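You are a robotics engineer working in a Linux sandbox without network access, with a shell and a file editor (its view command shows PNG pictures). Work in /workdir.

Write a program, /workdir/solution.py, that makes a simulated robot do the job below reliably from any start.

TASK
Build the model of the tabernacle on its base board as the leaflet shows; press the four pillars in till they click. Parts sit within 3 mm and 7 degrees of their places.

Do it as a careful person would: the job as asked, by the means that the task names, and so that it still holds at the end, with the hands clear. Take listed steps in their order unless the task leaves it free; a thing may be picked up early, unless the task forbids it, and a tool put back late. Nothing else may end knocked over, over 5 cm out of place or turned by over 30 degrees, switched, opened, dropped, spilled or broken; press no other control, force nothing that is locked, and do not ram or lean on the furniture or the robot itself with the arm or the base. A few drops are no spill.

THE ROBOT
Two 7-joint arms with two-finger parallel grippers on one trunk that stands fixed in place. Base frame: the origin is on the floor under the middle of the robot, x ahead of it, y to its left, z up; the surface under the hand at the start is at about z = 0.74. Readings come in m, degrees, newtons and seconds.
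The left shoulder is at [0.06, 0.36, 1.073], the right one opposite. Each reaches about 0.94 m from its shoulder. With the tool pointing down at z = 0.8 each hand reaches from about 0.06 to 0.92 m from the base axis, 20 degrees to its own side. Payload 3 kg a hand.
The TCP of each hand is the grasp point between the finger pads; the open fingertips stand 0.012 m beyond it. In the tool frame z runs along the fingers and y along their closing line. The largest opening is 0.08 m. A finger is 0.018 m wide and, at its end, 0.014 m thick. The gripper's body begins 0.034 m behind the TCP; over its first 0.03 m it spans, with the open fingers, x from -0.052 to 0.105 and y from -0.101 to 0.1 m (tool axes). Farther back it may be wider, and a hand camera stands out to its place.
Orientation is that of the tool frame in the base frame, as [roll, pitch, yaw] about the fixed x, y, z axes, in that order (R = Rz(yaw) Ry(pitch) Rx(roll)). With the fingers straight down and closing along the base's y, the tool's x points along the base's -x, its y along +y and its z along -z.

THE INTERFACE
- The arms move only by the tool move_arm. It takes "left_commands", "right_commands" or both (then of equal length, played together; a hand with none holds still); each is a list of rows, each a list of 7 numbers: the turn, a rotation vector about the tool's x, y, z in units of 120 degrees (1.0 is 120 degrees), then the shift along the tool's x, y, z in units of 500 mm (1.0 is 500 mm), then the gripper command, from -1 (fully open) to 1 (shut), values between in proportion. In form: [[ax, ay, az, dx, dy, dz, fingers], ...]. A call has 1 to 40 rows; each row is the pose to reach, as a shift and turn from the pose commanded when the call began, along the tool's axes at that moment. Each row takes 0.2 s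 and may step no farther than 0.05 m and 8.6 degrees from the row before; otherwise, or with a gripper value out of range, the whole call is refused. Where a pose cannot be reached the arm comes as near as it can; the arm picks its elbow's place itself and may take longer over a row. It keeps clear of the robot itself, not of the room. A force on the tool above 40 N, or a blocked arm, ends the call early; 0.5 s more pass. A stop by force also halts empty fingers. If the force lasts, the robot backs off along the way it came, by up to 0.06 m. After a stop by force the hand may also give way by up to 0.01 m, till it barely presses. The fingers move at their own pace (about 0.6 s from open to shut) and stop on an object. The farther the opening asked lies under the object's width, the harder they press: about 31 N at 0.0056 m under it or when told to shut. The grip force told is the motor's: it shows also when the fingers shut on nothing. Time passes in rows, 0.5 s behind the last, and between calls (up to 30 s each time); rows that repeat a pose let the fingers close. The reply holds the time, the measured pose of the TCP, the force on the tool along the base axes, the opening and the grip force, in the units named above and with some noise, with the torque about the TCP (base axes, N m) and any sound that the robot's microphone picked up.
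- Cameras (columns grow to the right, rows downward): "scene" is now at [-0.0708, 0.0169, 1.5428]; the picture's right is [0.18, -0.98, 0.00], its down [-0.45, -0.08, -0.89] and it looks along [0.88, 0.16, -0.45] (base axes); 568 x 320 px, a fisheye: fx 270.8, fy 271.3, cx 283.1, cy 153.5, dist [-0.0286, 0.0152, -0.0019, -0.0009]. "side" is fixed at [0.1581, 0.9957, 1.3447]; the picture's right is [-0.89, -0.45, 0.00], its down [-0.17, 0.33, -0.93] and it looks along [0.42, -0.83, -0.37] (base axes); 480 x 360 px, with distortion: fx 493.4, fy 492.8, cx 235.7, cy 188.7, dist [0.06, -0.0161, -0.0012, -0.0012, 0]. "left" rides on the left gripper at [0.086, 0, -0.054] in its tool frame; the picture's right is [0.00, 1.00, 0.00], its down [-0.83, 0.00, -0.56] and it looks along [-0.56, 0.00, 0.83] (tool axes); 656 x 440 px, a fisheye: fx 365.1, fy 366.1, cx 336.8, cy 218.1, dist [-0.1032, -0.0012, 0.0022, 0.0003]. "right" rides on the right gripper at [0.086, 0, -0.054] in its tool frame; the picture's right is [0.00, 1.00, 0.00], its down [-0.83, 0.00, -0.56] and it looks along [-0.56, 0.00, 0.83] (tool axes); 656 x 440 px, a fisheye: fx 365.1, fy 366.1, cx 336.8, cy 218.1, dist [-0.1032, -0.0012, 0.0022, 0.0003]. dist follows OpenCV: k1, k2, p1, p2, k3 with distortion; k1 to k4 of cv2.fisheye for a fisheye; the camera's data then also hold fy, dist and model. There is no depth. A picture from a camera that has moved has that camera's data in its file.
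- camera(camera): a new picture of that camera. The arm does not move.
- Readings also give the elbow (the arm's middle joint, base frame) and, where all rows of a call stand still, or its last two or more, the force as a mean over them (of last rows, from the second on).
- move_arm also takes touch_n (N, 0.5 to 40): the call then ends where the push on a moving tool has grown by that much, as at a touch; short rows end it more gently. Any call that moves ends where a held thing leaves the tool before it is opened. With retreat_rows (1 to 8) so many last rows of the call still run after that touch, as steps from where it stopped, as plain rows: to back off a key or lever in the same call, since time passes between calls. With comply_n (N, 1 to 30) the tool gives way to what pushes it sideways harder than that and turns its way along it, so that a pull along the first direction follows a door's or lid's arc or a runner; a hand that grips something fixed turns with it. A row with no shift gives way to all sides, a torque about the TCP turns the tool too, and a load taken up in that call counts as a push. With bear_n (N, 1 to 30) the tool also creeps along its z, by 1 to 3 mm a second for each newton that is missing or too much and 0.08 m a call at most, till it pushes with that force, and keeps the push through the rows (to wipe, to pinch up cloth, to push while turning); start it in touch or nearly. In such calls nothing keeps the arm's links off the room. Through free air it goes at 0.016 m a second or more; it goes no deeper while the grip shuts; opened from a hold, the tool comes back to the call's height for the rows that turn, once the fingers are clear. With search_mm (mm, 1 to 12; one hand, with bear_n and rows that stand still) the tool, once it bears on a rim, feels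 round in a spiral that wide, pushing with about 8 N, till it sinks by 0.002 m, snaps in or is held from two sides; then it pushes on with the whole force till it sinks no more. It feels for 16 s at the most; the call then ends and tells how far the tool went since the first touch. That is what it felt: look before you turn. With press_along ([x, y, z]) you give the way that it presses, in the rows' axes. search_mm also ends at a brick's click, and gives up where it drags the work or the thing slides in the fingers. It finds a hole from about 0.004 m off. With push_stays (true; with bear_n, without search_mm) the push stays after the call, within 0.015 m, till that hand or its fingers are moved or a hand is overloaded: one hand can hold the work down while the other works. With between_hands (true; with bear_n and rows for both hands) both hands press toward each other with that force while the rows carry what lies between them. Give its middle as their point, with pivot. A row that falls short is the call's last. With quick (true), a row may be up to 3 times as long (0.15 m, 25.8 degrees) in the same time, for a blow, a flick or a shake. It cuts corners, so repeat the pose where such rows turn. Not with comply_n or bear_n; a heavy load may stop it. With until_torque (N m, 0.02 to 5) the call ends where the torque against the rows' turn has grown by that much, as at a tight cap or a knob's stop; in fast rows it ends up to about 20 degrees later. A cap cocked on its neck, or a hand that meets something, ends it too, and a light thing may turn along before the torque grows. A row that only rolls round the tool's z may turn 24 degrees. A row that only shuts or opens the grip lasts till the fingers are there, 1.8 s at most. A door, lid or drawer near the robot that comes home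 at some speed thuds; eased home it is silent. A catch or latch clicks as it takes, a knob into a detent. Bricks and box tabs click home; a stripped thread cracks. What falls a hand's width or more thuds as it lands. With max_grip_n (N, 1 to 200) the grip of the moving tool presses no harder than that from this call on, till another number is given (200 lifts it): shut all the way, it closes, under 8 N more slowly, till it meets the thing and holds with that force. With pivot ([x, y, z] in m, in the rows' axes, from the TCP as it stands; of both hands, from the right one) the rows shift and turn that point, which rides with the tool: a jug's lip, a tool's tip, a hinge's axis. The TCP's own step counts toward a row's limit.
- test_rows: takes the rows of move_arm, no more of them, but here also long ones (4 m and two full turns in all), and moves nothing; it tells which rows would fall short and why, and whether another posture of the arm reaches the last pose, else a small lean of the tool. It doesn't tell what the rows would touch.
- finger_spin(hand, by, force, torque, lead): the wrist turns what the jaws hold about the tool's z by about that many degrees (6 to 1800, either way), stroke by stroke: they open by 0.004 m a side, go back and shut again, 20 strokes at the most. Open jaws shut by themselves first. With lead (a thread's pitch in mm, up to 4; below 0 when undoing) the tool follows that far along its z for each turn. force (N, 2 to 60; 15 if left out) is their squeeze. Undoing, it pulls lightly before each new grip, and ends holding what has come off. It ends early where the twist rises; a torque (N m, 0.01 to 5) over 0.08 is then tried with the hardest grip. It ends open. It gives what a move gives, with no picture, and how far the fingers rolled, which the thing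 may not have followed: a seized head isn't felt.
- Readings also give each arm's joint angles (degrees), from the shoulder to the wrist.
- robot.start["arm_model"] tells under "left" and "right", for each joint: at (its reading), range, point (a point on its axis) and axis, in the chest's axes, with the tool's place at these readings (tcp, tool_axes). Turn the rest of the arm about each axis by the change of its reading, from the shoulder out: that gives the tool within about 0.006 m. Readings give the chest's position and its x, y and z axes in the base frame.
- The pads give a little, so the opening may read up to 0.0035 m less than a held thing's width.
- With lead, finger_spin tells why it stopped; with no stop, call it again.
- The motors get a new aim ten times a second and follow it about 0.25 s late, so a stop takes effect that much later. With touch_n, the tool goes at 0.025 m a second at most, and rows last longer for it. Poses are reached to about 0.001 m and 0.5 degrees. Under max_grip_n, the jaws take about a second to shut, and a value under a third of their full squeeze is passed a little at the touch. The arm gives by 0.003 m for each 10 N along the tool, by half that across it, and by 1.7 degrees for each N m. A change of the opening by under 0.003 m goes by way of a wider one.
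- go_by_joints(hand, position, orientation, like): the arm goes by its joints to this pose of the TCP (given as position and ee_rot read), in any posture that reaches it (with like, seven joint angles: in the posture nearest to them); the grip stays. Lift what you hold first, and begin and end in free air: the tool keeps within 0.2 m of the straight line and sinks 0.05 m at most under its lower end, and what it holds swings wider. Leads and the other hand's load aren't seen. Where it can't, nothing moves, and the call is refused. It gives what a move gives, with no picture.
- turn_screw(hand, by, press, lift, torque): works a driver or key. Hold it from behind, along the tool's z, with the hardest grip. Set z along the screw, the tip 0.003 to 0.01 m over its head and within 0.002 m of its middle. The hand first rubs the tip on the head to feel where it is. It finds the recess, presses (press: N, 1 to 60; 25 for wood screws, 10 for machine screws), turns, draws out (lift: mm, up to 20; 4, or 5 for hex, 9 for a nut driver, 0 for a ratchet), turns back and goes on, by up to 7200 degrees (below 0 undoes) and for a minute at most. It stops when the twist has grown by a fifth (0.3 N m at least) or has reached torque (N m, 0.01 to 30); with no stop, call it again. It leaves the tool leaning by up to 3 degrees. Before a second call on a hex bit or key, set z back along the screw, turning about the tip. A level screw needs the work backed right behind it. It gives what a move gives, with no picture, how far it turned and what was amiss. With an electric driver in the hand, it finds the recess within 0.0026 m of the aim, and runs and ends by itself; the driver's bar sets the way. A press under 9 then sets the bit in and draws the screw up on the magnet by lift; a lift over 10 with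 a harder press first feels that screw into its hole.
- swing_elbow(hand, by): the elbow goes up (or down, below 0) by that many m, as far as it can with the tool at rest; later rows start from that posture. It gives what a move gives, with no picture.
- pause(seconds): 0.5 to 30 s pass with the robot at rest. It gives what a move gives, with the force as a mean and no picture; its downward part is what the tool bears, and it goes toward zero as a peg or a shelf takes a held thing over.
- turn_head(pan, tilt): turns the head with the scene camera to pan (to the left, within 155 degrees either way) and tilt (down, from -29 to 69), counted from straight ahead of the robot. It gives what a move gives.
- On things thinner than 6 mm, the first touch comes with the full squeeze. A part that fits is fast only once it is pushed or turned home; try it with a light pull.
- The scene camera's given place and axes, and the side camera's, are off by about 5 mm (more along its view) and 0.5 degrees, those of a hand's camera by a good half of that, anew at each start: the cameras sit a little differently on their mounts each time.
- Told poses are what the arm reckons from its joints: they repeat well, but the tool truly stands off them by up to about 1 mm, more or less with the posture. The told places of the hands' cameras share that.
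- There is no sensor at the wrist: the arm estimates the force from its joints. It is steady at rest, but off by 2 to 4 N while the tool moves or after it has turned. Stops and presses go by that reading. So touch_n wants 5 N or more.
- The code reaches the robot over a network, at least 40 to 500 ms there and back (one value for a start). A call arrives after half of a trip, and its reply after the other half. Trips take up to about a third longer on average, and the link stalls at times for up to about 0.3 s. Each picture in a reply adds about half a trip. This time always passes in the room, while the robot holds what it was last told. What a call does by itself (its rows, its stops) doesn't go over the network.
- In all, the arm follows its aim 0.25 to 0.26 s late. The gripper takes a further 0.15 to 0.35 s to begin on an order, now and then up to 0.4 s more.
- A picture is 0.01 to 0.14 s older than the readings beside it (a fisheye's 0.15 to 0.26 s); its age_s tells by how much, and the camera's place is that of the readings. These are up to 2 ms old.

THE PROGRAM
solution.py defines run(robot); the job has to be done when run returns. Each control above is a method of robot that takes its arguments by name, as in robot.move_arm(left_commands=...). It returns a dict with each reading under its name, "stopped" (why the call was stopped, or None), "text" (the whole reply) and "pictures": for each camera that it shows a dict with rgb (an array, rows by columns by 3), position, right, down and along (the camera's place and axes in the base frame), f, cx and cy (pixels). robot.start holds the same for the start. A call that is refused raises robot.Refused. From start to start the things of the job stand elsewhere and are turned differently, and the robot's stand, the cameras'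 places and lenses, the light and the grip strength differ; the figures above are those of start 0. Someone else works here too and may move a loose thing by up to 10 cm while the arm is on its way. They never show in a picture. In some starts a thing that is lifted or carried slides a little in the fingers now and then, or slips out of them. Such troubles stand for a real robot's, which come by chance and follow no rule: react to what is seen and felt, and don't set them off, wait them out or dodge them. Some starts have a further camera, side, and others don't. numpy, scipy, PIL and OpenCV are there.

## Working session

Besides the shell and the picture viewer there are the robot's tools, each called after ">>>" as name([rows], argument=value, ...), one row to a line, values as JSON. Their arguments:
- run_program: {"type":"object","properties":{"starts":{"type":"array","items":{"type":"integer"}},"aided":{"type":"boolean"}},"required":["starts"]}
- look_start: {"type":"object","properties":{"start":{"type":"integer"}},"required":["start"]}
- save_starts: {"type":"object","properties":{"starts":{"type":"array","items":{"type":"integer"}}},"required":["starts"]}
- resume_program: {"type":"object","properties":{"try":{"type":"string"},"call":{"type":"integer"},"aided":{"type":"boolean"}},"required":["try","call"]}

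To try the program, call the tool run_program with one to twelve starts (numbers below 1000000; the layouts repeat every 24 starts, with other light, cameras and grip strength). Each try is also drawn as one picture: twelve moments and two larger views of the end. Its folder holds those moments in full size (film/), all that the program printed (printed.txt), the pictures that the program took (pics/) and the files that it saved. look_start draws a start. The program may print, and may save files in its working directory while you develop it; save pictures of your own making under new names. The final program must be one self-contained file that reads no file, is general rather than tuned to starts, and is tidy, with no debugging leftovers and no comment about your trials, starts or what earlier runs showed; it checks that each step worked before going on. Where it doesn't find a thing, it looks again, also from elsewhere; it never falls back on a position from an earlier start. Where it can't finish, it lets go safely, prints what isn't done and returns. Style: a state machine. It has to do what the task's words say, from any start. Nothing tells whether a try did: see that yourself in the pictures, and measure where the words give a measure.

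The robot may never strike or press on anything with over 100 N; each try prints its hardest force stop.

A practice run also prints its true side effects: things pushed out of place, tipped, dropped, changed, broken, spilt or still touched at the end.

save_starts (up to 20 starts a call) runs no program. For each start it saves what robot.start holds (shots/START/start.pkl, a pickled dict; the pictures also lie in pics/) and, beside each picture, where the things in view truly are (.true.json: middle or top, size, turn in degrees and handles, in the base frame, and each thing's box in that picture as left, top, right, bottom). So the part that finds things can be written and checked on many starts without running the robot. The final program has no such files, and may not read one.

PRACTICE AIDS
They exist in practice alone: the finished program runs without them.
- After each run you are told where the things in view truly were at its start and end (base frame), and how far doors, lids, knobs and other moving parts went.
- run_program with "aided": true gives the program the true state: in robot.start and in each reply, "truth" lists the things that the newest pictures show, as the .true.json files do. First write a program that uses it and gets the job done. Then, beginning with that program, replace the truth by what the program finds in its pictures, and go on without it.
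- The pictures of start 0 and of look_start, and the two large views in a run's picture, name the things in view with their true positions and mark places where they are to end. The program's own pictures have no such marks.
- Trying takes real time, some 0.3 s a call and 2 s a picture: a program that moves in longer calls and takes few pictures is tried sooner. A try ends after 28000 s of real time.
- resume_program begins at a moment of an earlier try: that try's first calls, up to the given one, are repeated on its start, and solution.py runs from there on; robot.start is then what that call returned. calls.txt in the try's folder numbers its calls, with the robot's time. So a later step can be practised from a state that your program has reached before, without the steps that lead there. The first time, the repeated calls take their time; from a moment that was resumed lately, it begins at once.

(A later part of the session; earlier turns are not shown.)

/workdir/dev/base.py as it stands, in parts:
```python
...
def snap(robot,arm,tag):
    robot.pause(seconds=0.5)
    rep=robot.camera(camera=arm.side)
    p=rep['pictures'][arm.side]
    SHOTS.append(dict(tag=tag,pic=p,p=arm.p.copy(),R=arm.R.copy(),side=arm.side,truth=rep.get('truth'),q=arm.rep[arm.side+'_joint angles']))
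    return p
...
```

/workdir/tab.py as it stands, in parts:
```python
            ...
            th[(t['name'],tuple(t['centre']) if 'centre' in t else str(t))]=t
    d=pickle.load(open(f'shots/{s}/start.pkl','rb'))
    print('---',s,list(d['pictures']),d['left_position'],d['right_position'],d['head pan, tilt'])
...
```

View /workdir/runs/006_start15/film.png

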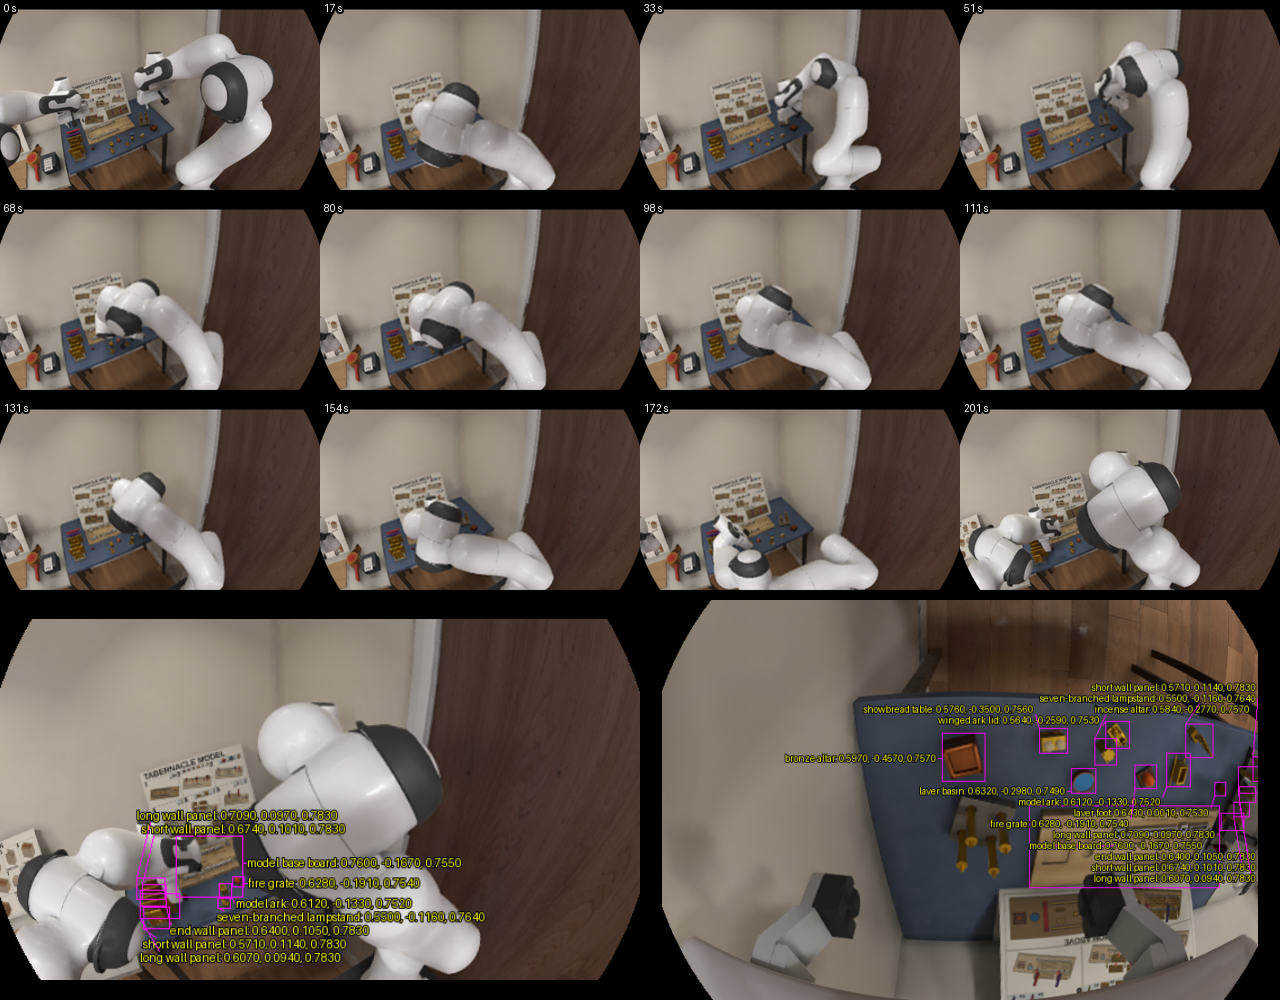

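```bash
cd /workdir; cat > dev/sheet.py <<'E'
import sys,pickle,numpy as np,cv2
def proj(pic,P):
    P=np.atleast_2d(P)-pic['position']
    x,y,z=P@pic['right'],P@pic['down'],P@pic['along']
    r=np.hypot(x,y)+1e-12; t=np.arctan2(r,z); k=pic['dist']
    td=t*(1+k[0]*t**2+k[1]*t**4+k[2]*t**6+k[3]*t**8)
    return np.c_[pic['f']*td*x/r+pic['cx'],pic['fy']*td*y/r+pic['cy']]
def ortho(pic,c,half,n=420):
    # virtual pinhole looking at c, upright; scale: half = half width (m) at c
    a=c-pic['position']; a/=np.linalg.norm(a)
    r=np.cross(a,[0,0,1.]); 
    if np.linalg.norm(r)<0.3: r=-pic['right']
    r=r-a*(r@a); r/=np.linalg.norm(r); d=np.cross(a,r)
    g=(np.arange(n)+.5)/n*2*half-half
    U,V=np.meshgrid(g,g)
    P=c+U.reshape(-1,1)*r+V.reshape(-1,1)*d
    uv=proj(pic,P).astype(np.float32).reshape(n,n,2)
    return cv2.remap(pic['rgb'],uv[...,0],uv[...,1],cv2.INTER_CUBIC)
if __name__=='__main__':
    S=pickle.load(open(sys.argv[1],'rb'))
    names=sys.argv[3].split(','); half=float(sys.argv[4])
    ims=[]
    for s in S:
        if any(n in s['tag'][0] for n in names):
            c=[np.array(t['centre']) for t in s['truth'] if t['name']==s['tag'][0]][0]
            im=ortho(s['pic'],c,half,500)
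            im=(255*np.clip(im/255*1.35,0,1)**0.8).astype(np.uint8)
            ims.append(im[...,::-1])
    while len(ims)%3: ims.append(0*ims[0])
    cv2.imwrite(sys.argv[2],np.vstack([np.hstack(ims[i:i+3]) for i in range(0,len(ims),3)]))
E
python3 dev/sheet.py runs/006_start15/shots.pkl v/a.png lampstand 0.035; python3 dev/sheet.py runs/006_start15/shots.pkl v/b.png "model ark" 0.035;python3 dev/sheet.py runs/006_start15/shots.pkl v/c.png "lid" 0.03
```

```text
(no output)
```

View /workdir/v/a.png

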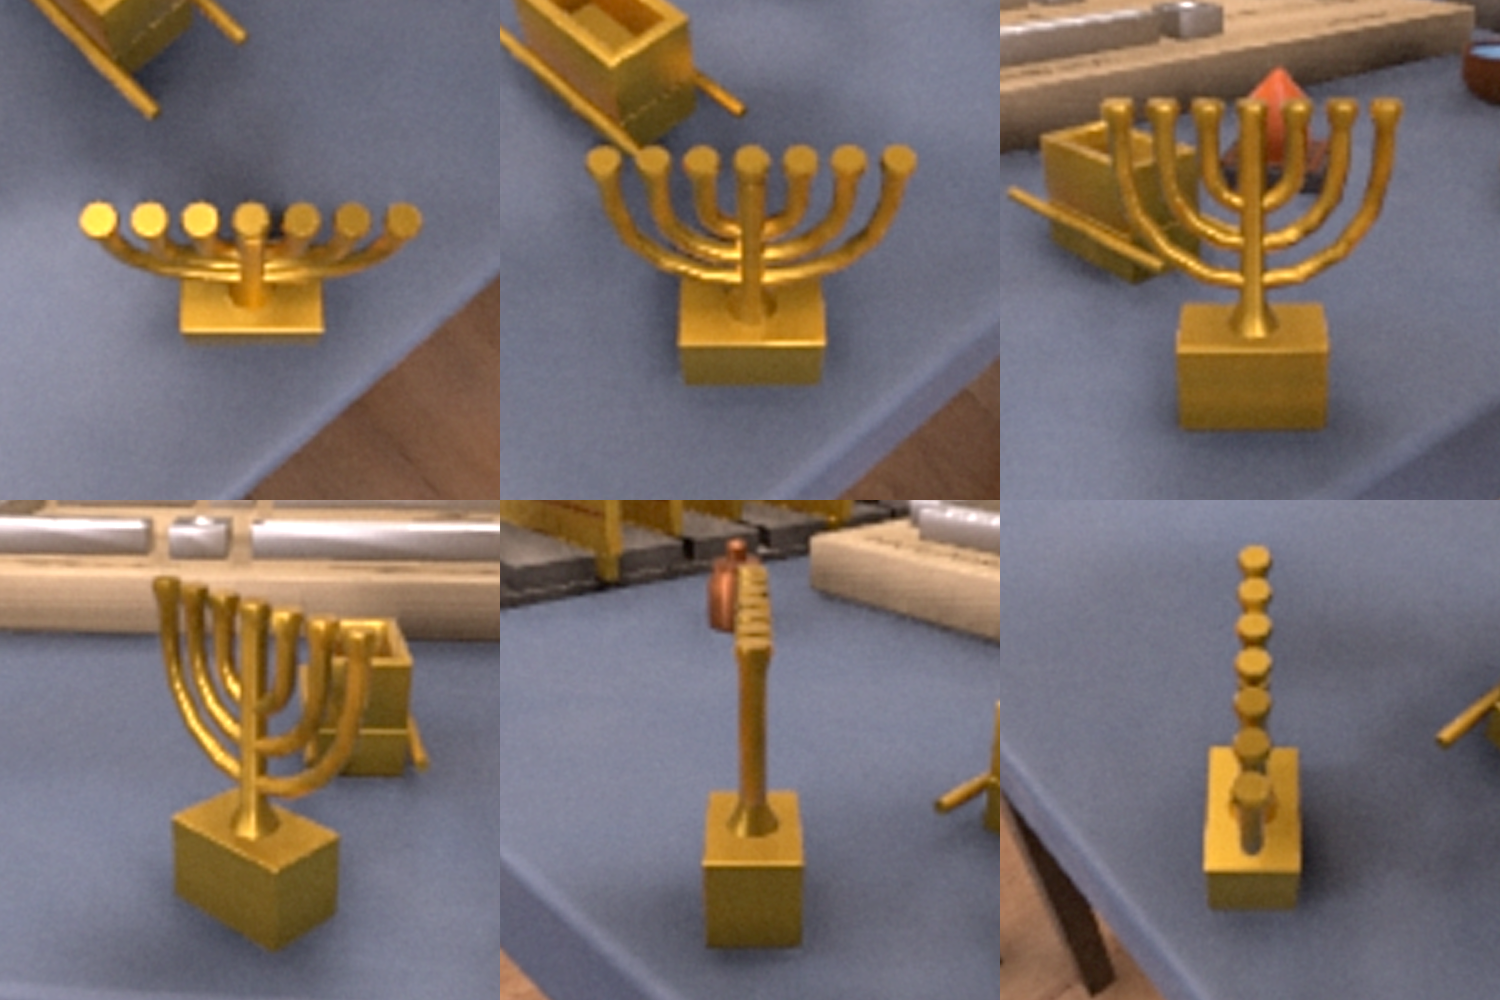

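View /workdir/v/b.png

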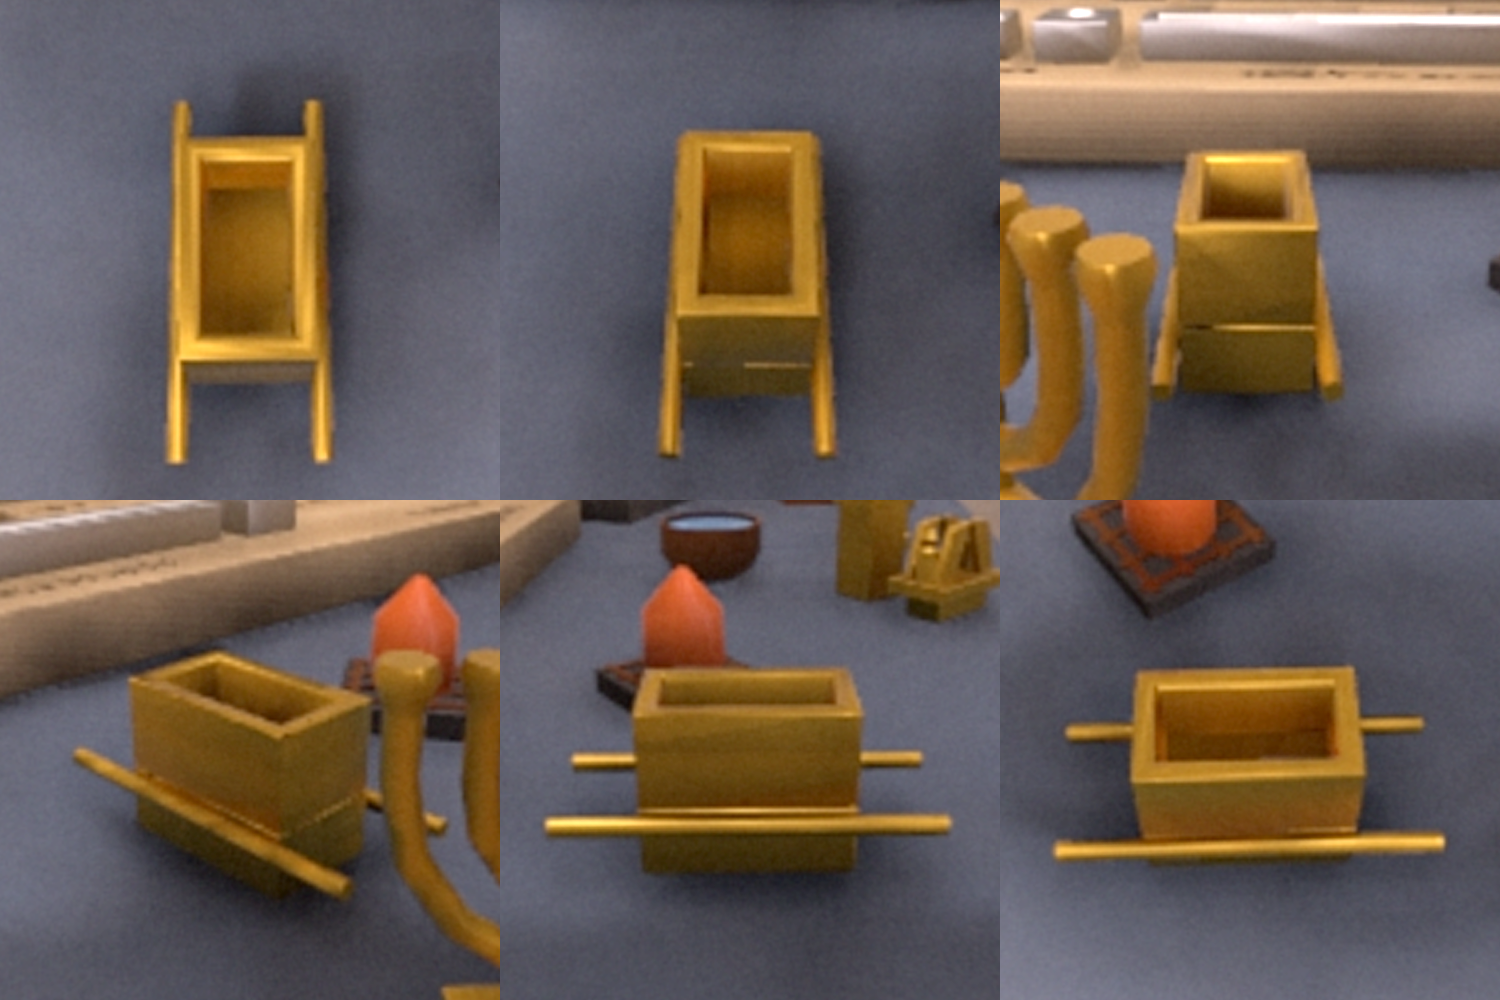

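View /workdir/v/c.png

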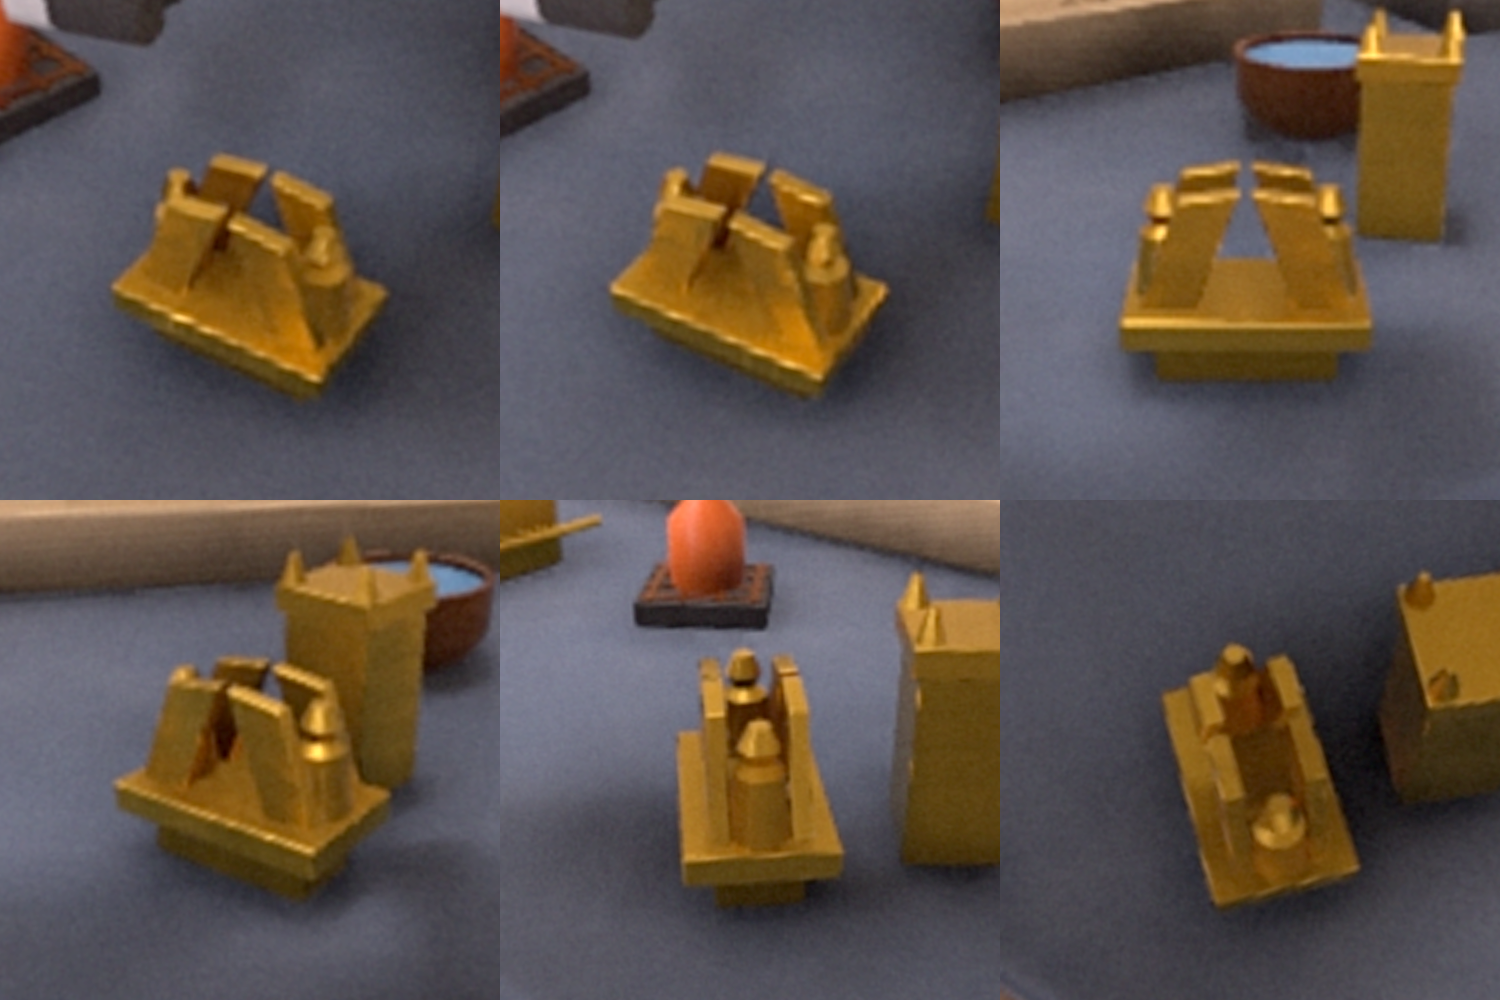

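```bash
cd /workdir; cat > dev/sheet2.py <<'E'
import sys; sys.path.insert(0,'dev')
from sheet import *
S=pickle.load(open('runs/006_start15/shots.pkl','rb'))
def mk(out,idx,half):
    ims=[]
    for i in idx:
        s=S[i]
        c=[np.array(t['centre']) for t in s['truth'] if t['name']==s['tag'][0]][0]
        im=ortho(s['pic'],c,half,400)
        ims.append((255*np.clip(im/255*1.35,0,1)**0.8).astype(np.uint8)[...,::-1])
    cv2.imwrite(out,np.vstack([np.hstack(ims[i:i+4]) for i in range(0,len(ims),4)]))
mk('v/a.png',[6,7,9,10, 12,13,14,15, 24,26,27,28],0.032)
mk('v/b.png',[30,31,32,34, 36,37,38,39, 48,49,50,51],0.028)
E
python3 dev/sheet2.py
```

```text
(no output)
```

View /workdir/v/a.png

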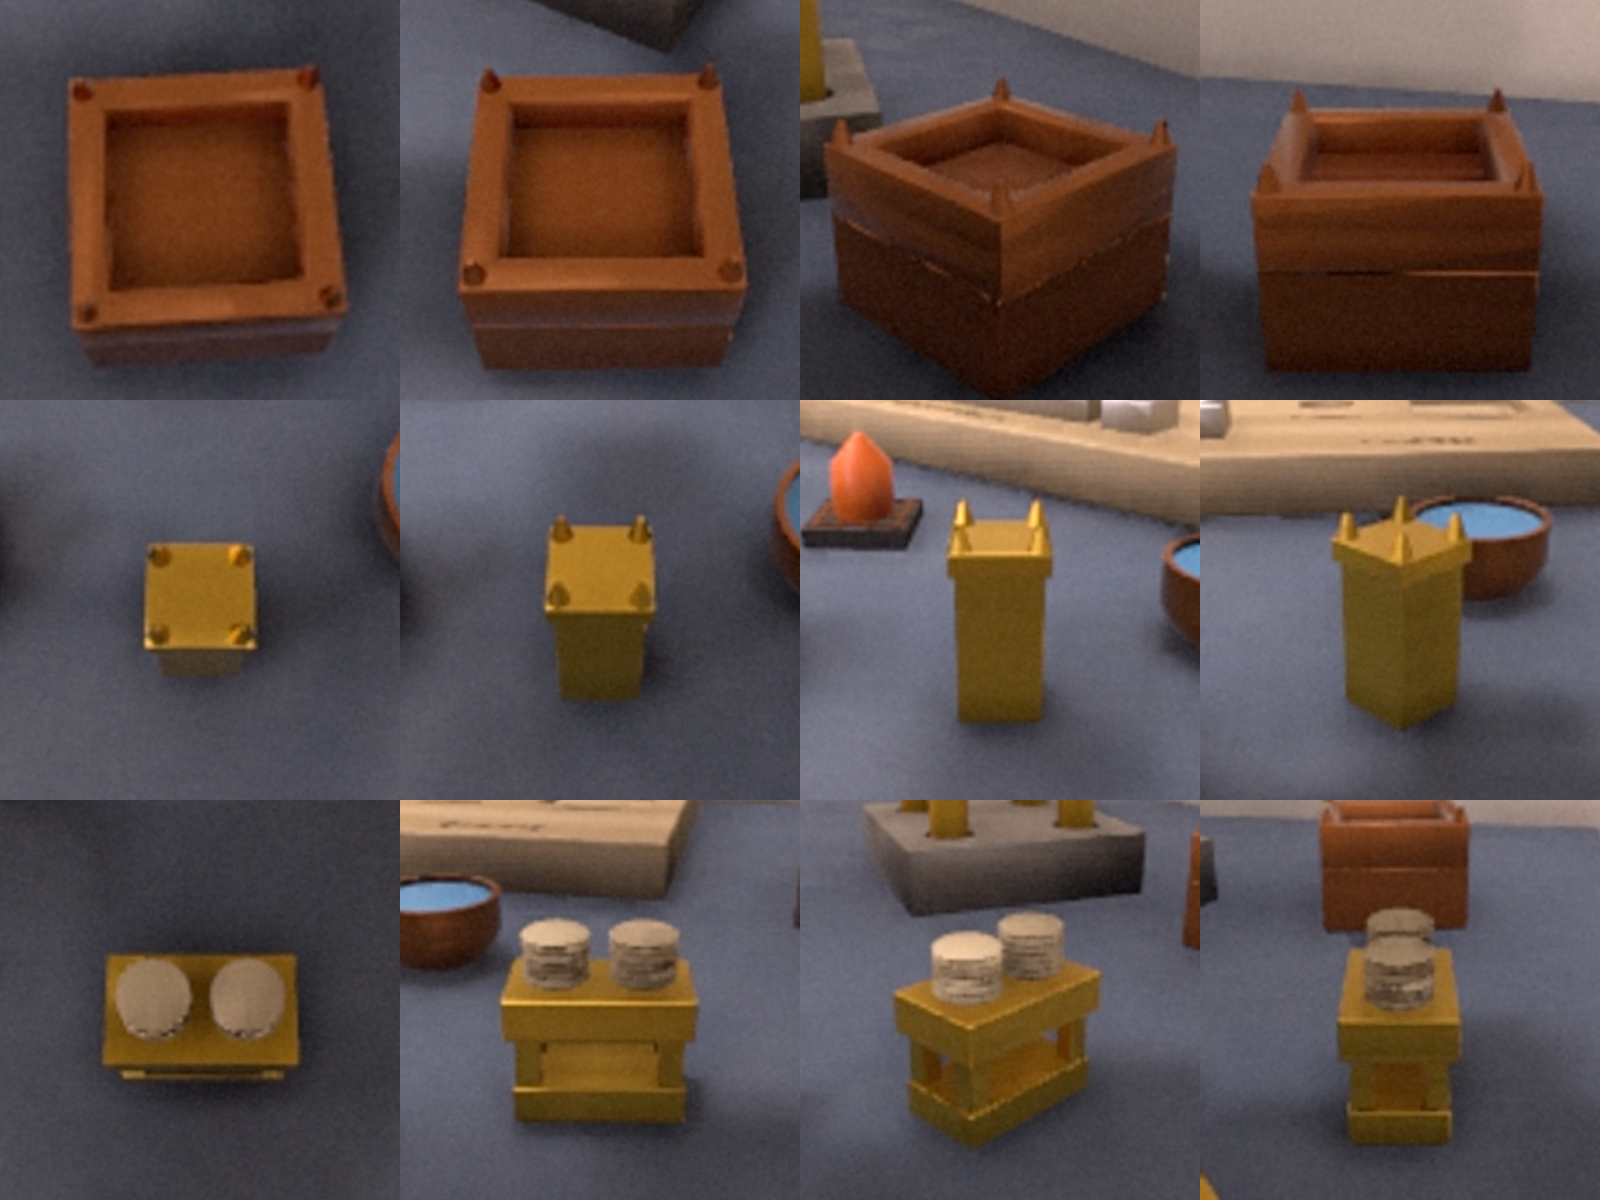

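View /workdir/v/b.png

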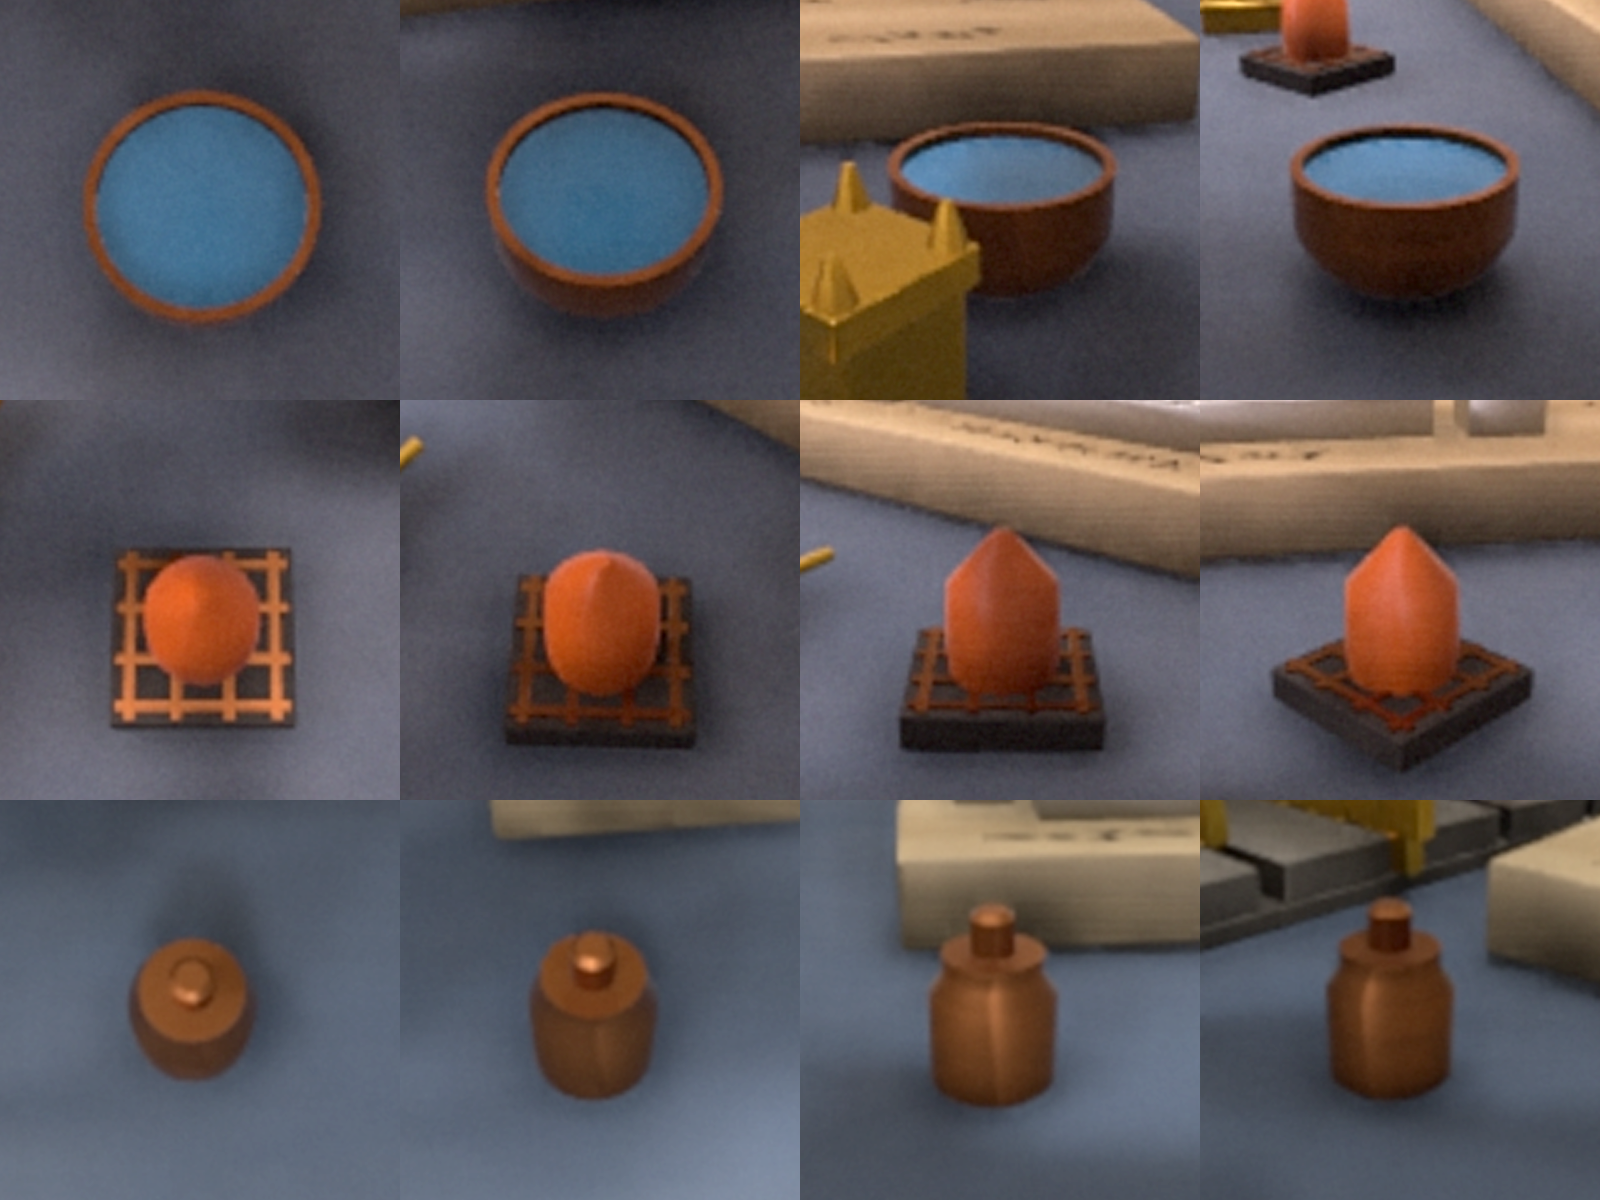

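```bash
cd /workdir; cat > dev/maps.py <<'E'
import sys; sys.path.insert(0,'dev')
from sheet import *
def plan(pic,z,x0,x1,y0,y1,res):
    xs=np.arange(x1,x0,-res); ys=np.arange(y1,y0,-res)
    Y,X=np.meshgrid(ys,xs)
    uv=proj(pic,np.c_[X.ravel(),Y.ravel(),np.full(X.size,z)]).astype(np.float32).reshape(X.shape+(2,))
    return cv2.remap(pic['rgb'],uv[...,0],uv[...,1],cv2.INTER_CUBIC)
if __name__=='__main__':
    ims=[]
    for s in [0,1,5,15,19,23]:
        d=pickle.load(open(f'shots/{s}/start.pkl','rb'))
        im=plan(d['pictures']['right'],0.74,0.4,1.2,-0.8,0.4,0.0015)[...,::-1].copy()
        for x in np.arange(0.4,1.2,0.1): 
            v=int((1.2-x)/0.0015); cv2.line(im,(0,v),(799,v),(0,255,0),1); cv2.putText(im,'%.1f'%x,(2,v-2),0,0.4,(255,255,255))
        for y in np.arange(-0.8,0.4,0.1): 
            u=int((0.4-y)/0.0015); cv2.line(im,(u,0),(u,600),(0,255,0),1); cv2.putText(im,'%.1f'%y,(u+2,12),0,0.4,(255,255,255))
        ims.append(im)
    cv2.imwrite('v/a.png',np.vstack([np.hstack(ims[i:i+2]) for i in range(0,len(ims),2)]))
E
python3 dev/maps.py
cat > dev/kin.py <<'E'
import numpy as np,pickle
from scipy.spatial.transform import Rotation as Rot
np.set_printoptions(precision=4, suppress=True, linewidth=200)
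def rotm(a,t):
    K=np.array([[0,-a[2],a[1]],[a[2],0,-a[0]],[-a[1],a[0],0]]); return np.eye(3)+np.sin(t)*K+(1-np.cos(t))*K@K
class Kin:
    def __init__(s,start,side):
        m=start['arm_model'][side]; c=np.array(start['chest position'])
        s.at=np.radians(m['at']); s.lim=np.radians(m['range']); s.pt=np.array(m['point'])+c; s.ax=np.array(m['axis']); s.ax/=np.linalg.norm(s.ax,axis=1)[:,None]
        s.tcp=np.array(m['tcp'])+c; s.R=np.array(m['tool_axes']).T
    def fk(s,q):
        R=np.eye(3); t=np.zeros(3); P=[];A=[]
        for i in range(7):
            P.append(R@s.pt[i]+t); A.append(R@s.ax[i])
            Q=rotm(s.ax[i],q[i]-s.at[i]); t=t+R@(s.pt[i]-Q@s.pt[i]); R=R@Q
        return R@s.tcp+t,R@s.R,np.array(P),np.array(A)
if __name__=='__main__':
    d=pickle.load(open('shots/15/start.pkl','rb'))
    S=pickle.load(open('runs/006_start15/shots.pkl','rb'))
    K={k:Kin(d,k) for k in ['left','right']}
    for i in [0,5,6,7,8,9,14,15,30,48,50]:
        s=S[i]; p,R,P,A=K[s['side']].fk(np.radians(s['q']))
        print(i,p-s['p'],np.degrees(Rot.from_matrix(R.T@s['R']).magnitude()),'j3',P[2],'elbow',P[3],'wrist',P[5])
    for k in K: print(K[k].fk(np.zeros(7)))
E
python3 dev/kin.py
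```

```text
0 [-0.0008  0.     -0.0007] 0.15645014984132896 j3 [ 0.2265 -0.3419  1.3408] elbow [ 0.2918 -0.3146  1.2984] wrist [ 0.5415 -0.1942  1.0202]
5 [ 0.0004 -0.0002 -0.0002] 0.10135789209508723 j3 [ 0.2399 -0.4099  1.3278] elbow [ 0.3027 -0.3709  1.2911] wrist [ 0.51   -0.1753  1.0209]
6 [ 0.0003  0.0005 -0.0001] 0.052328151257856906 j3 [ 0.1976 -0.4603  1.339 ] elbow [ 0.2703 -0.4639  1.3002] wrist [ 0.5774 -0.4564  1.0555]
7 [-0.0004 -0.0004 -0.0006] 0.08207348197065208 j3 [ 0.1887 -0.4672  1.3408] elbow [ 0.2612 -0.4761  1.3024] wrist [ 0.5277 -0.4684  1.014 ]
8 [-0.0005  0.0005 -0.001 ] 0.17747113836328843 j3 [ 0.1791 -0.4675  1.3451] elbow [ 0.2517 -0.4804  1.3083] wrist [ 0.4951 -0.4751  1.    ]
9 [-0.0001 -0.0002 -0.    ] 0.08353912610001843 j3 [ 0.2157 -0.2604  1.3291] elbow [ 0.2873 -0.2813  1.2938] wrist [ 0.4208 -0.4373  0.9589]
14 [-0.     -0.0005 -0.0005] 0.07602702835922333 j3 [ 0.1985 -0.4838  1.3285] elbow [ 0.2726 -0.4688  1.2956] wrist [ 0.4181 -0.3123  0.966 ]
15 [-0.0001  0.0001 -0.0002] 0.056402861136792756 j3 [ 0.2331 -0.3852  1.336 ] elbow [ 0.2978 -0.3525  1.2966] wrist [ 0.41   -0.2099  0.9483]
30 [-0.0001  0.     -0.0005] 0.11903075711883014 j3 [ 0.2528 -0.1777  1.2444] elbow [ 0.3168 -0.2021  1.1985] wrist [ 0.6537 -0.2832  1.0136]
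48 [-0.0005  0.0001 -0.0008] 0.12415152299970185 j3 [0.3181 0.2451 1.2143] elbow [0.3468 0.2196 1.1412] wrist [0.6686 0.0329 1.0154]
50 [-0.0002 -0.0001 -0.    ] 0.050329890582056856 j3 [0.1816 0.1831 1.3046] elbow [0.2419 0.1583 1.2541] wrist [0.4917 0.088  0.9593]
(array([-0.028 ,  0.36  ,  1.9798]), array([[ 1.    ,  0.0002,  0.0001],
       [-0.0002,  1.    ,  0.    ],
       [-0.0001, -0.    ,  1.    ]]), array([[ 0.06  ,  0.36  ,  1.0728],
       [ 0.06  ,  0.36  ,  1.0728],
       [ 0.06  ,  0.36  ,  1.3888],
       [ 0.1425,  0.36  ,  1.3888],
       [ 0.06  ,  0.36  ,  1.7727],
       [ 0.06  ,  0.36  ,  1.7727],
       [-0.0281,  0.36  ,  1.8798]]), array([[ 0.    ,  0.    , -1.    ],
       [ 0.0001,  1.    ,  0.    ],
       [ 0.    ,  0.    , -1.    ],
       [ 0.0002,  1.    ,  0.    ],
       [-0.    ,  0.    , -1.    ],
       [ 0.0001,  1.    , -0.    ],
       [-0.0001, -0.    , -1.    ]]))
(array([-0.028 , -0.3601,  1.9799]), array([[ 1.    ,  0.0001, -0.    ],
       [-0.0001,  1.    , -0.    ],
       [ 0.    ,  0.    ,  1.    ]]), array([[ 0.06  , -0.36  ,  1.0728],
       [ 0.06  , -0.36  ,  1.0728],
       [ 0.06  , -0.36  ,  1.3888],
       [ 0.1425, -0.36  ,  1.3888],
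       [ 0.06  , -0.36  ,  1.7729],
       [ 0.06  , -0.36  ,  1.7729],
       [-0.0279, -0.36  ,  1.8799]]), array([[ 0.    ,  0.    ,  1.    ],
       [ 0.    ,  1.    ,  0.    ],
       [-0.0001,  0.    ,  1.    ],
       [-0.    ,  1.    ,  0.    ],
       [-0.0001, -0.    ,  1.    ],
       [-0.    ,  1.    ,  0.0001],
       [-0.    , -0.    ,  1.    ]]))
```

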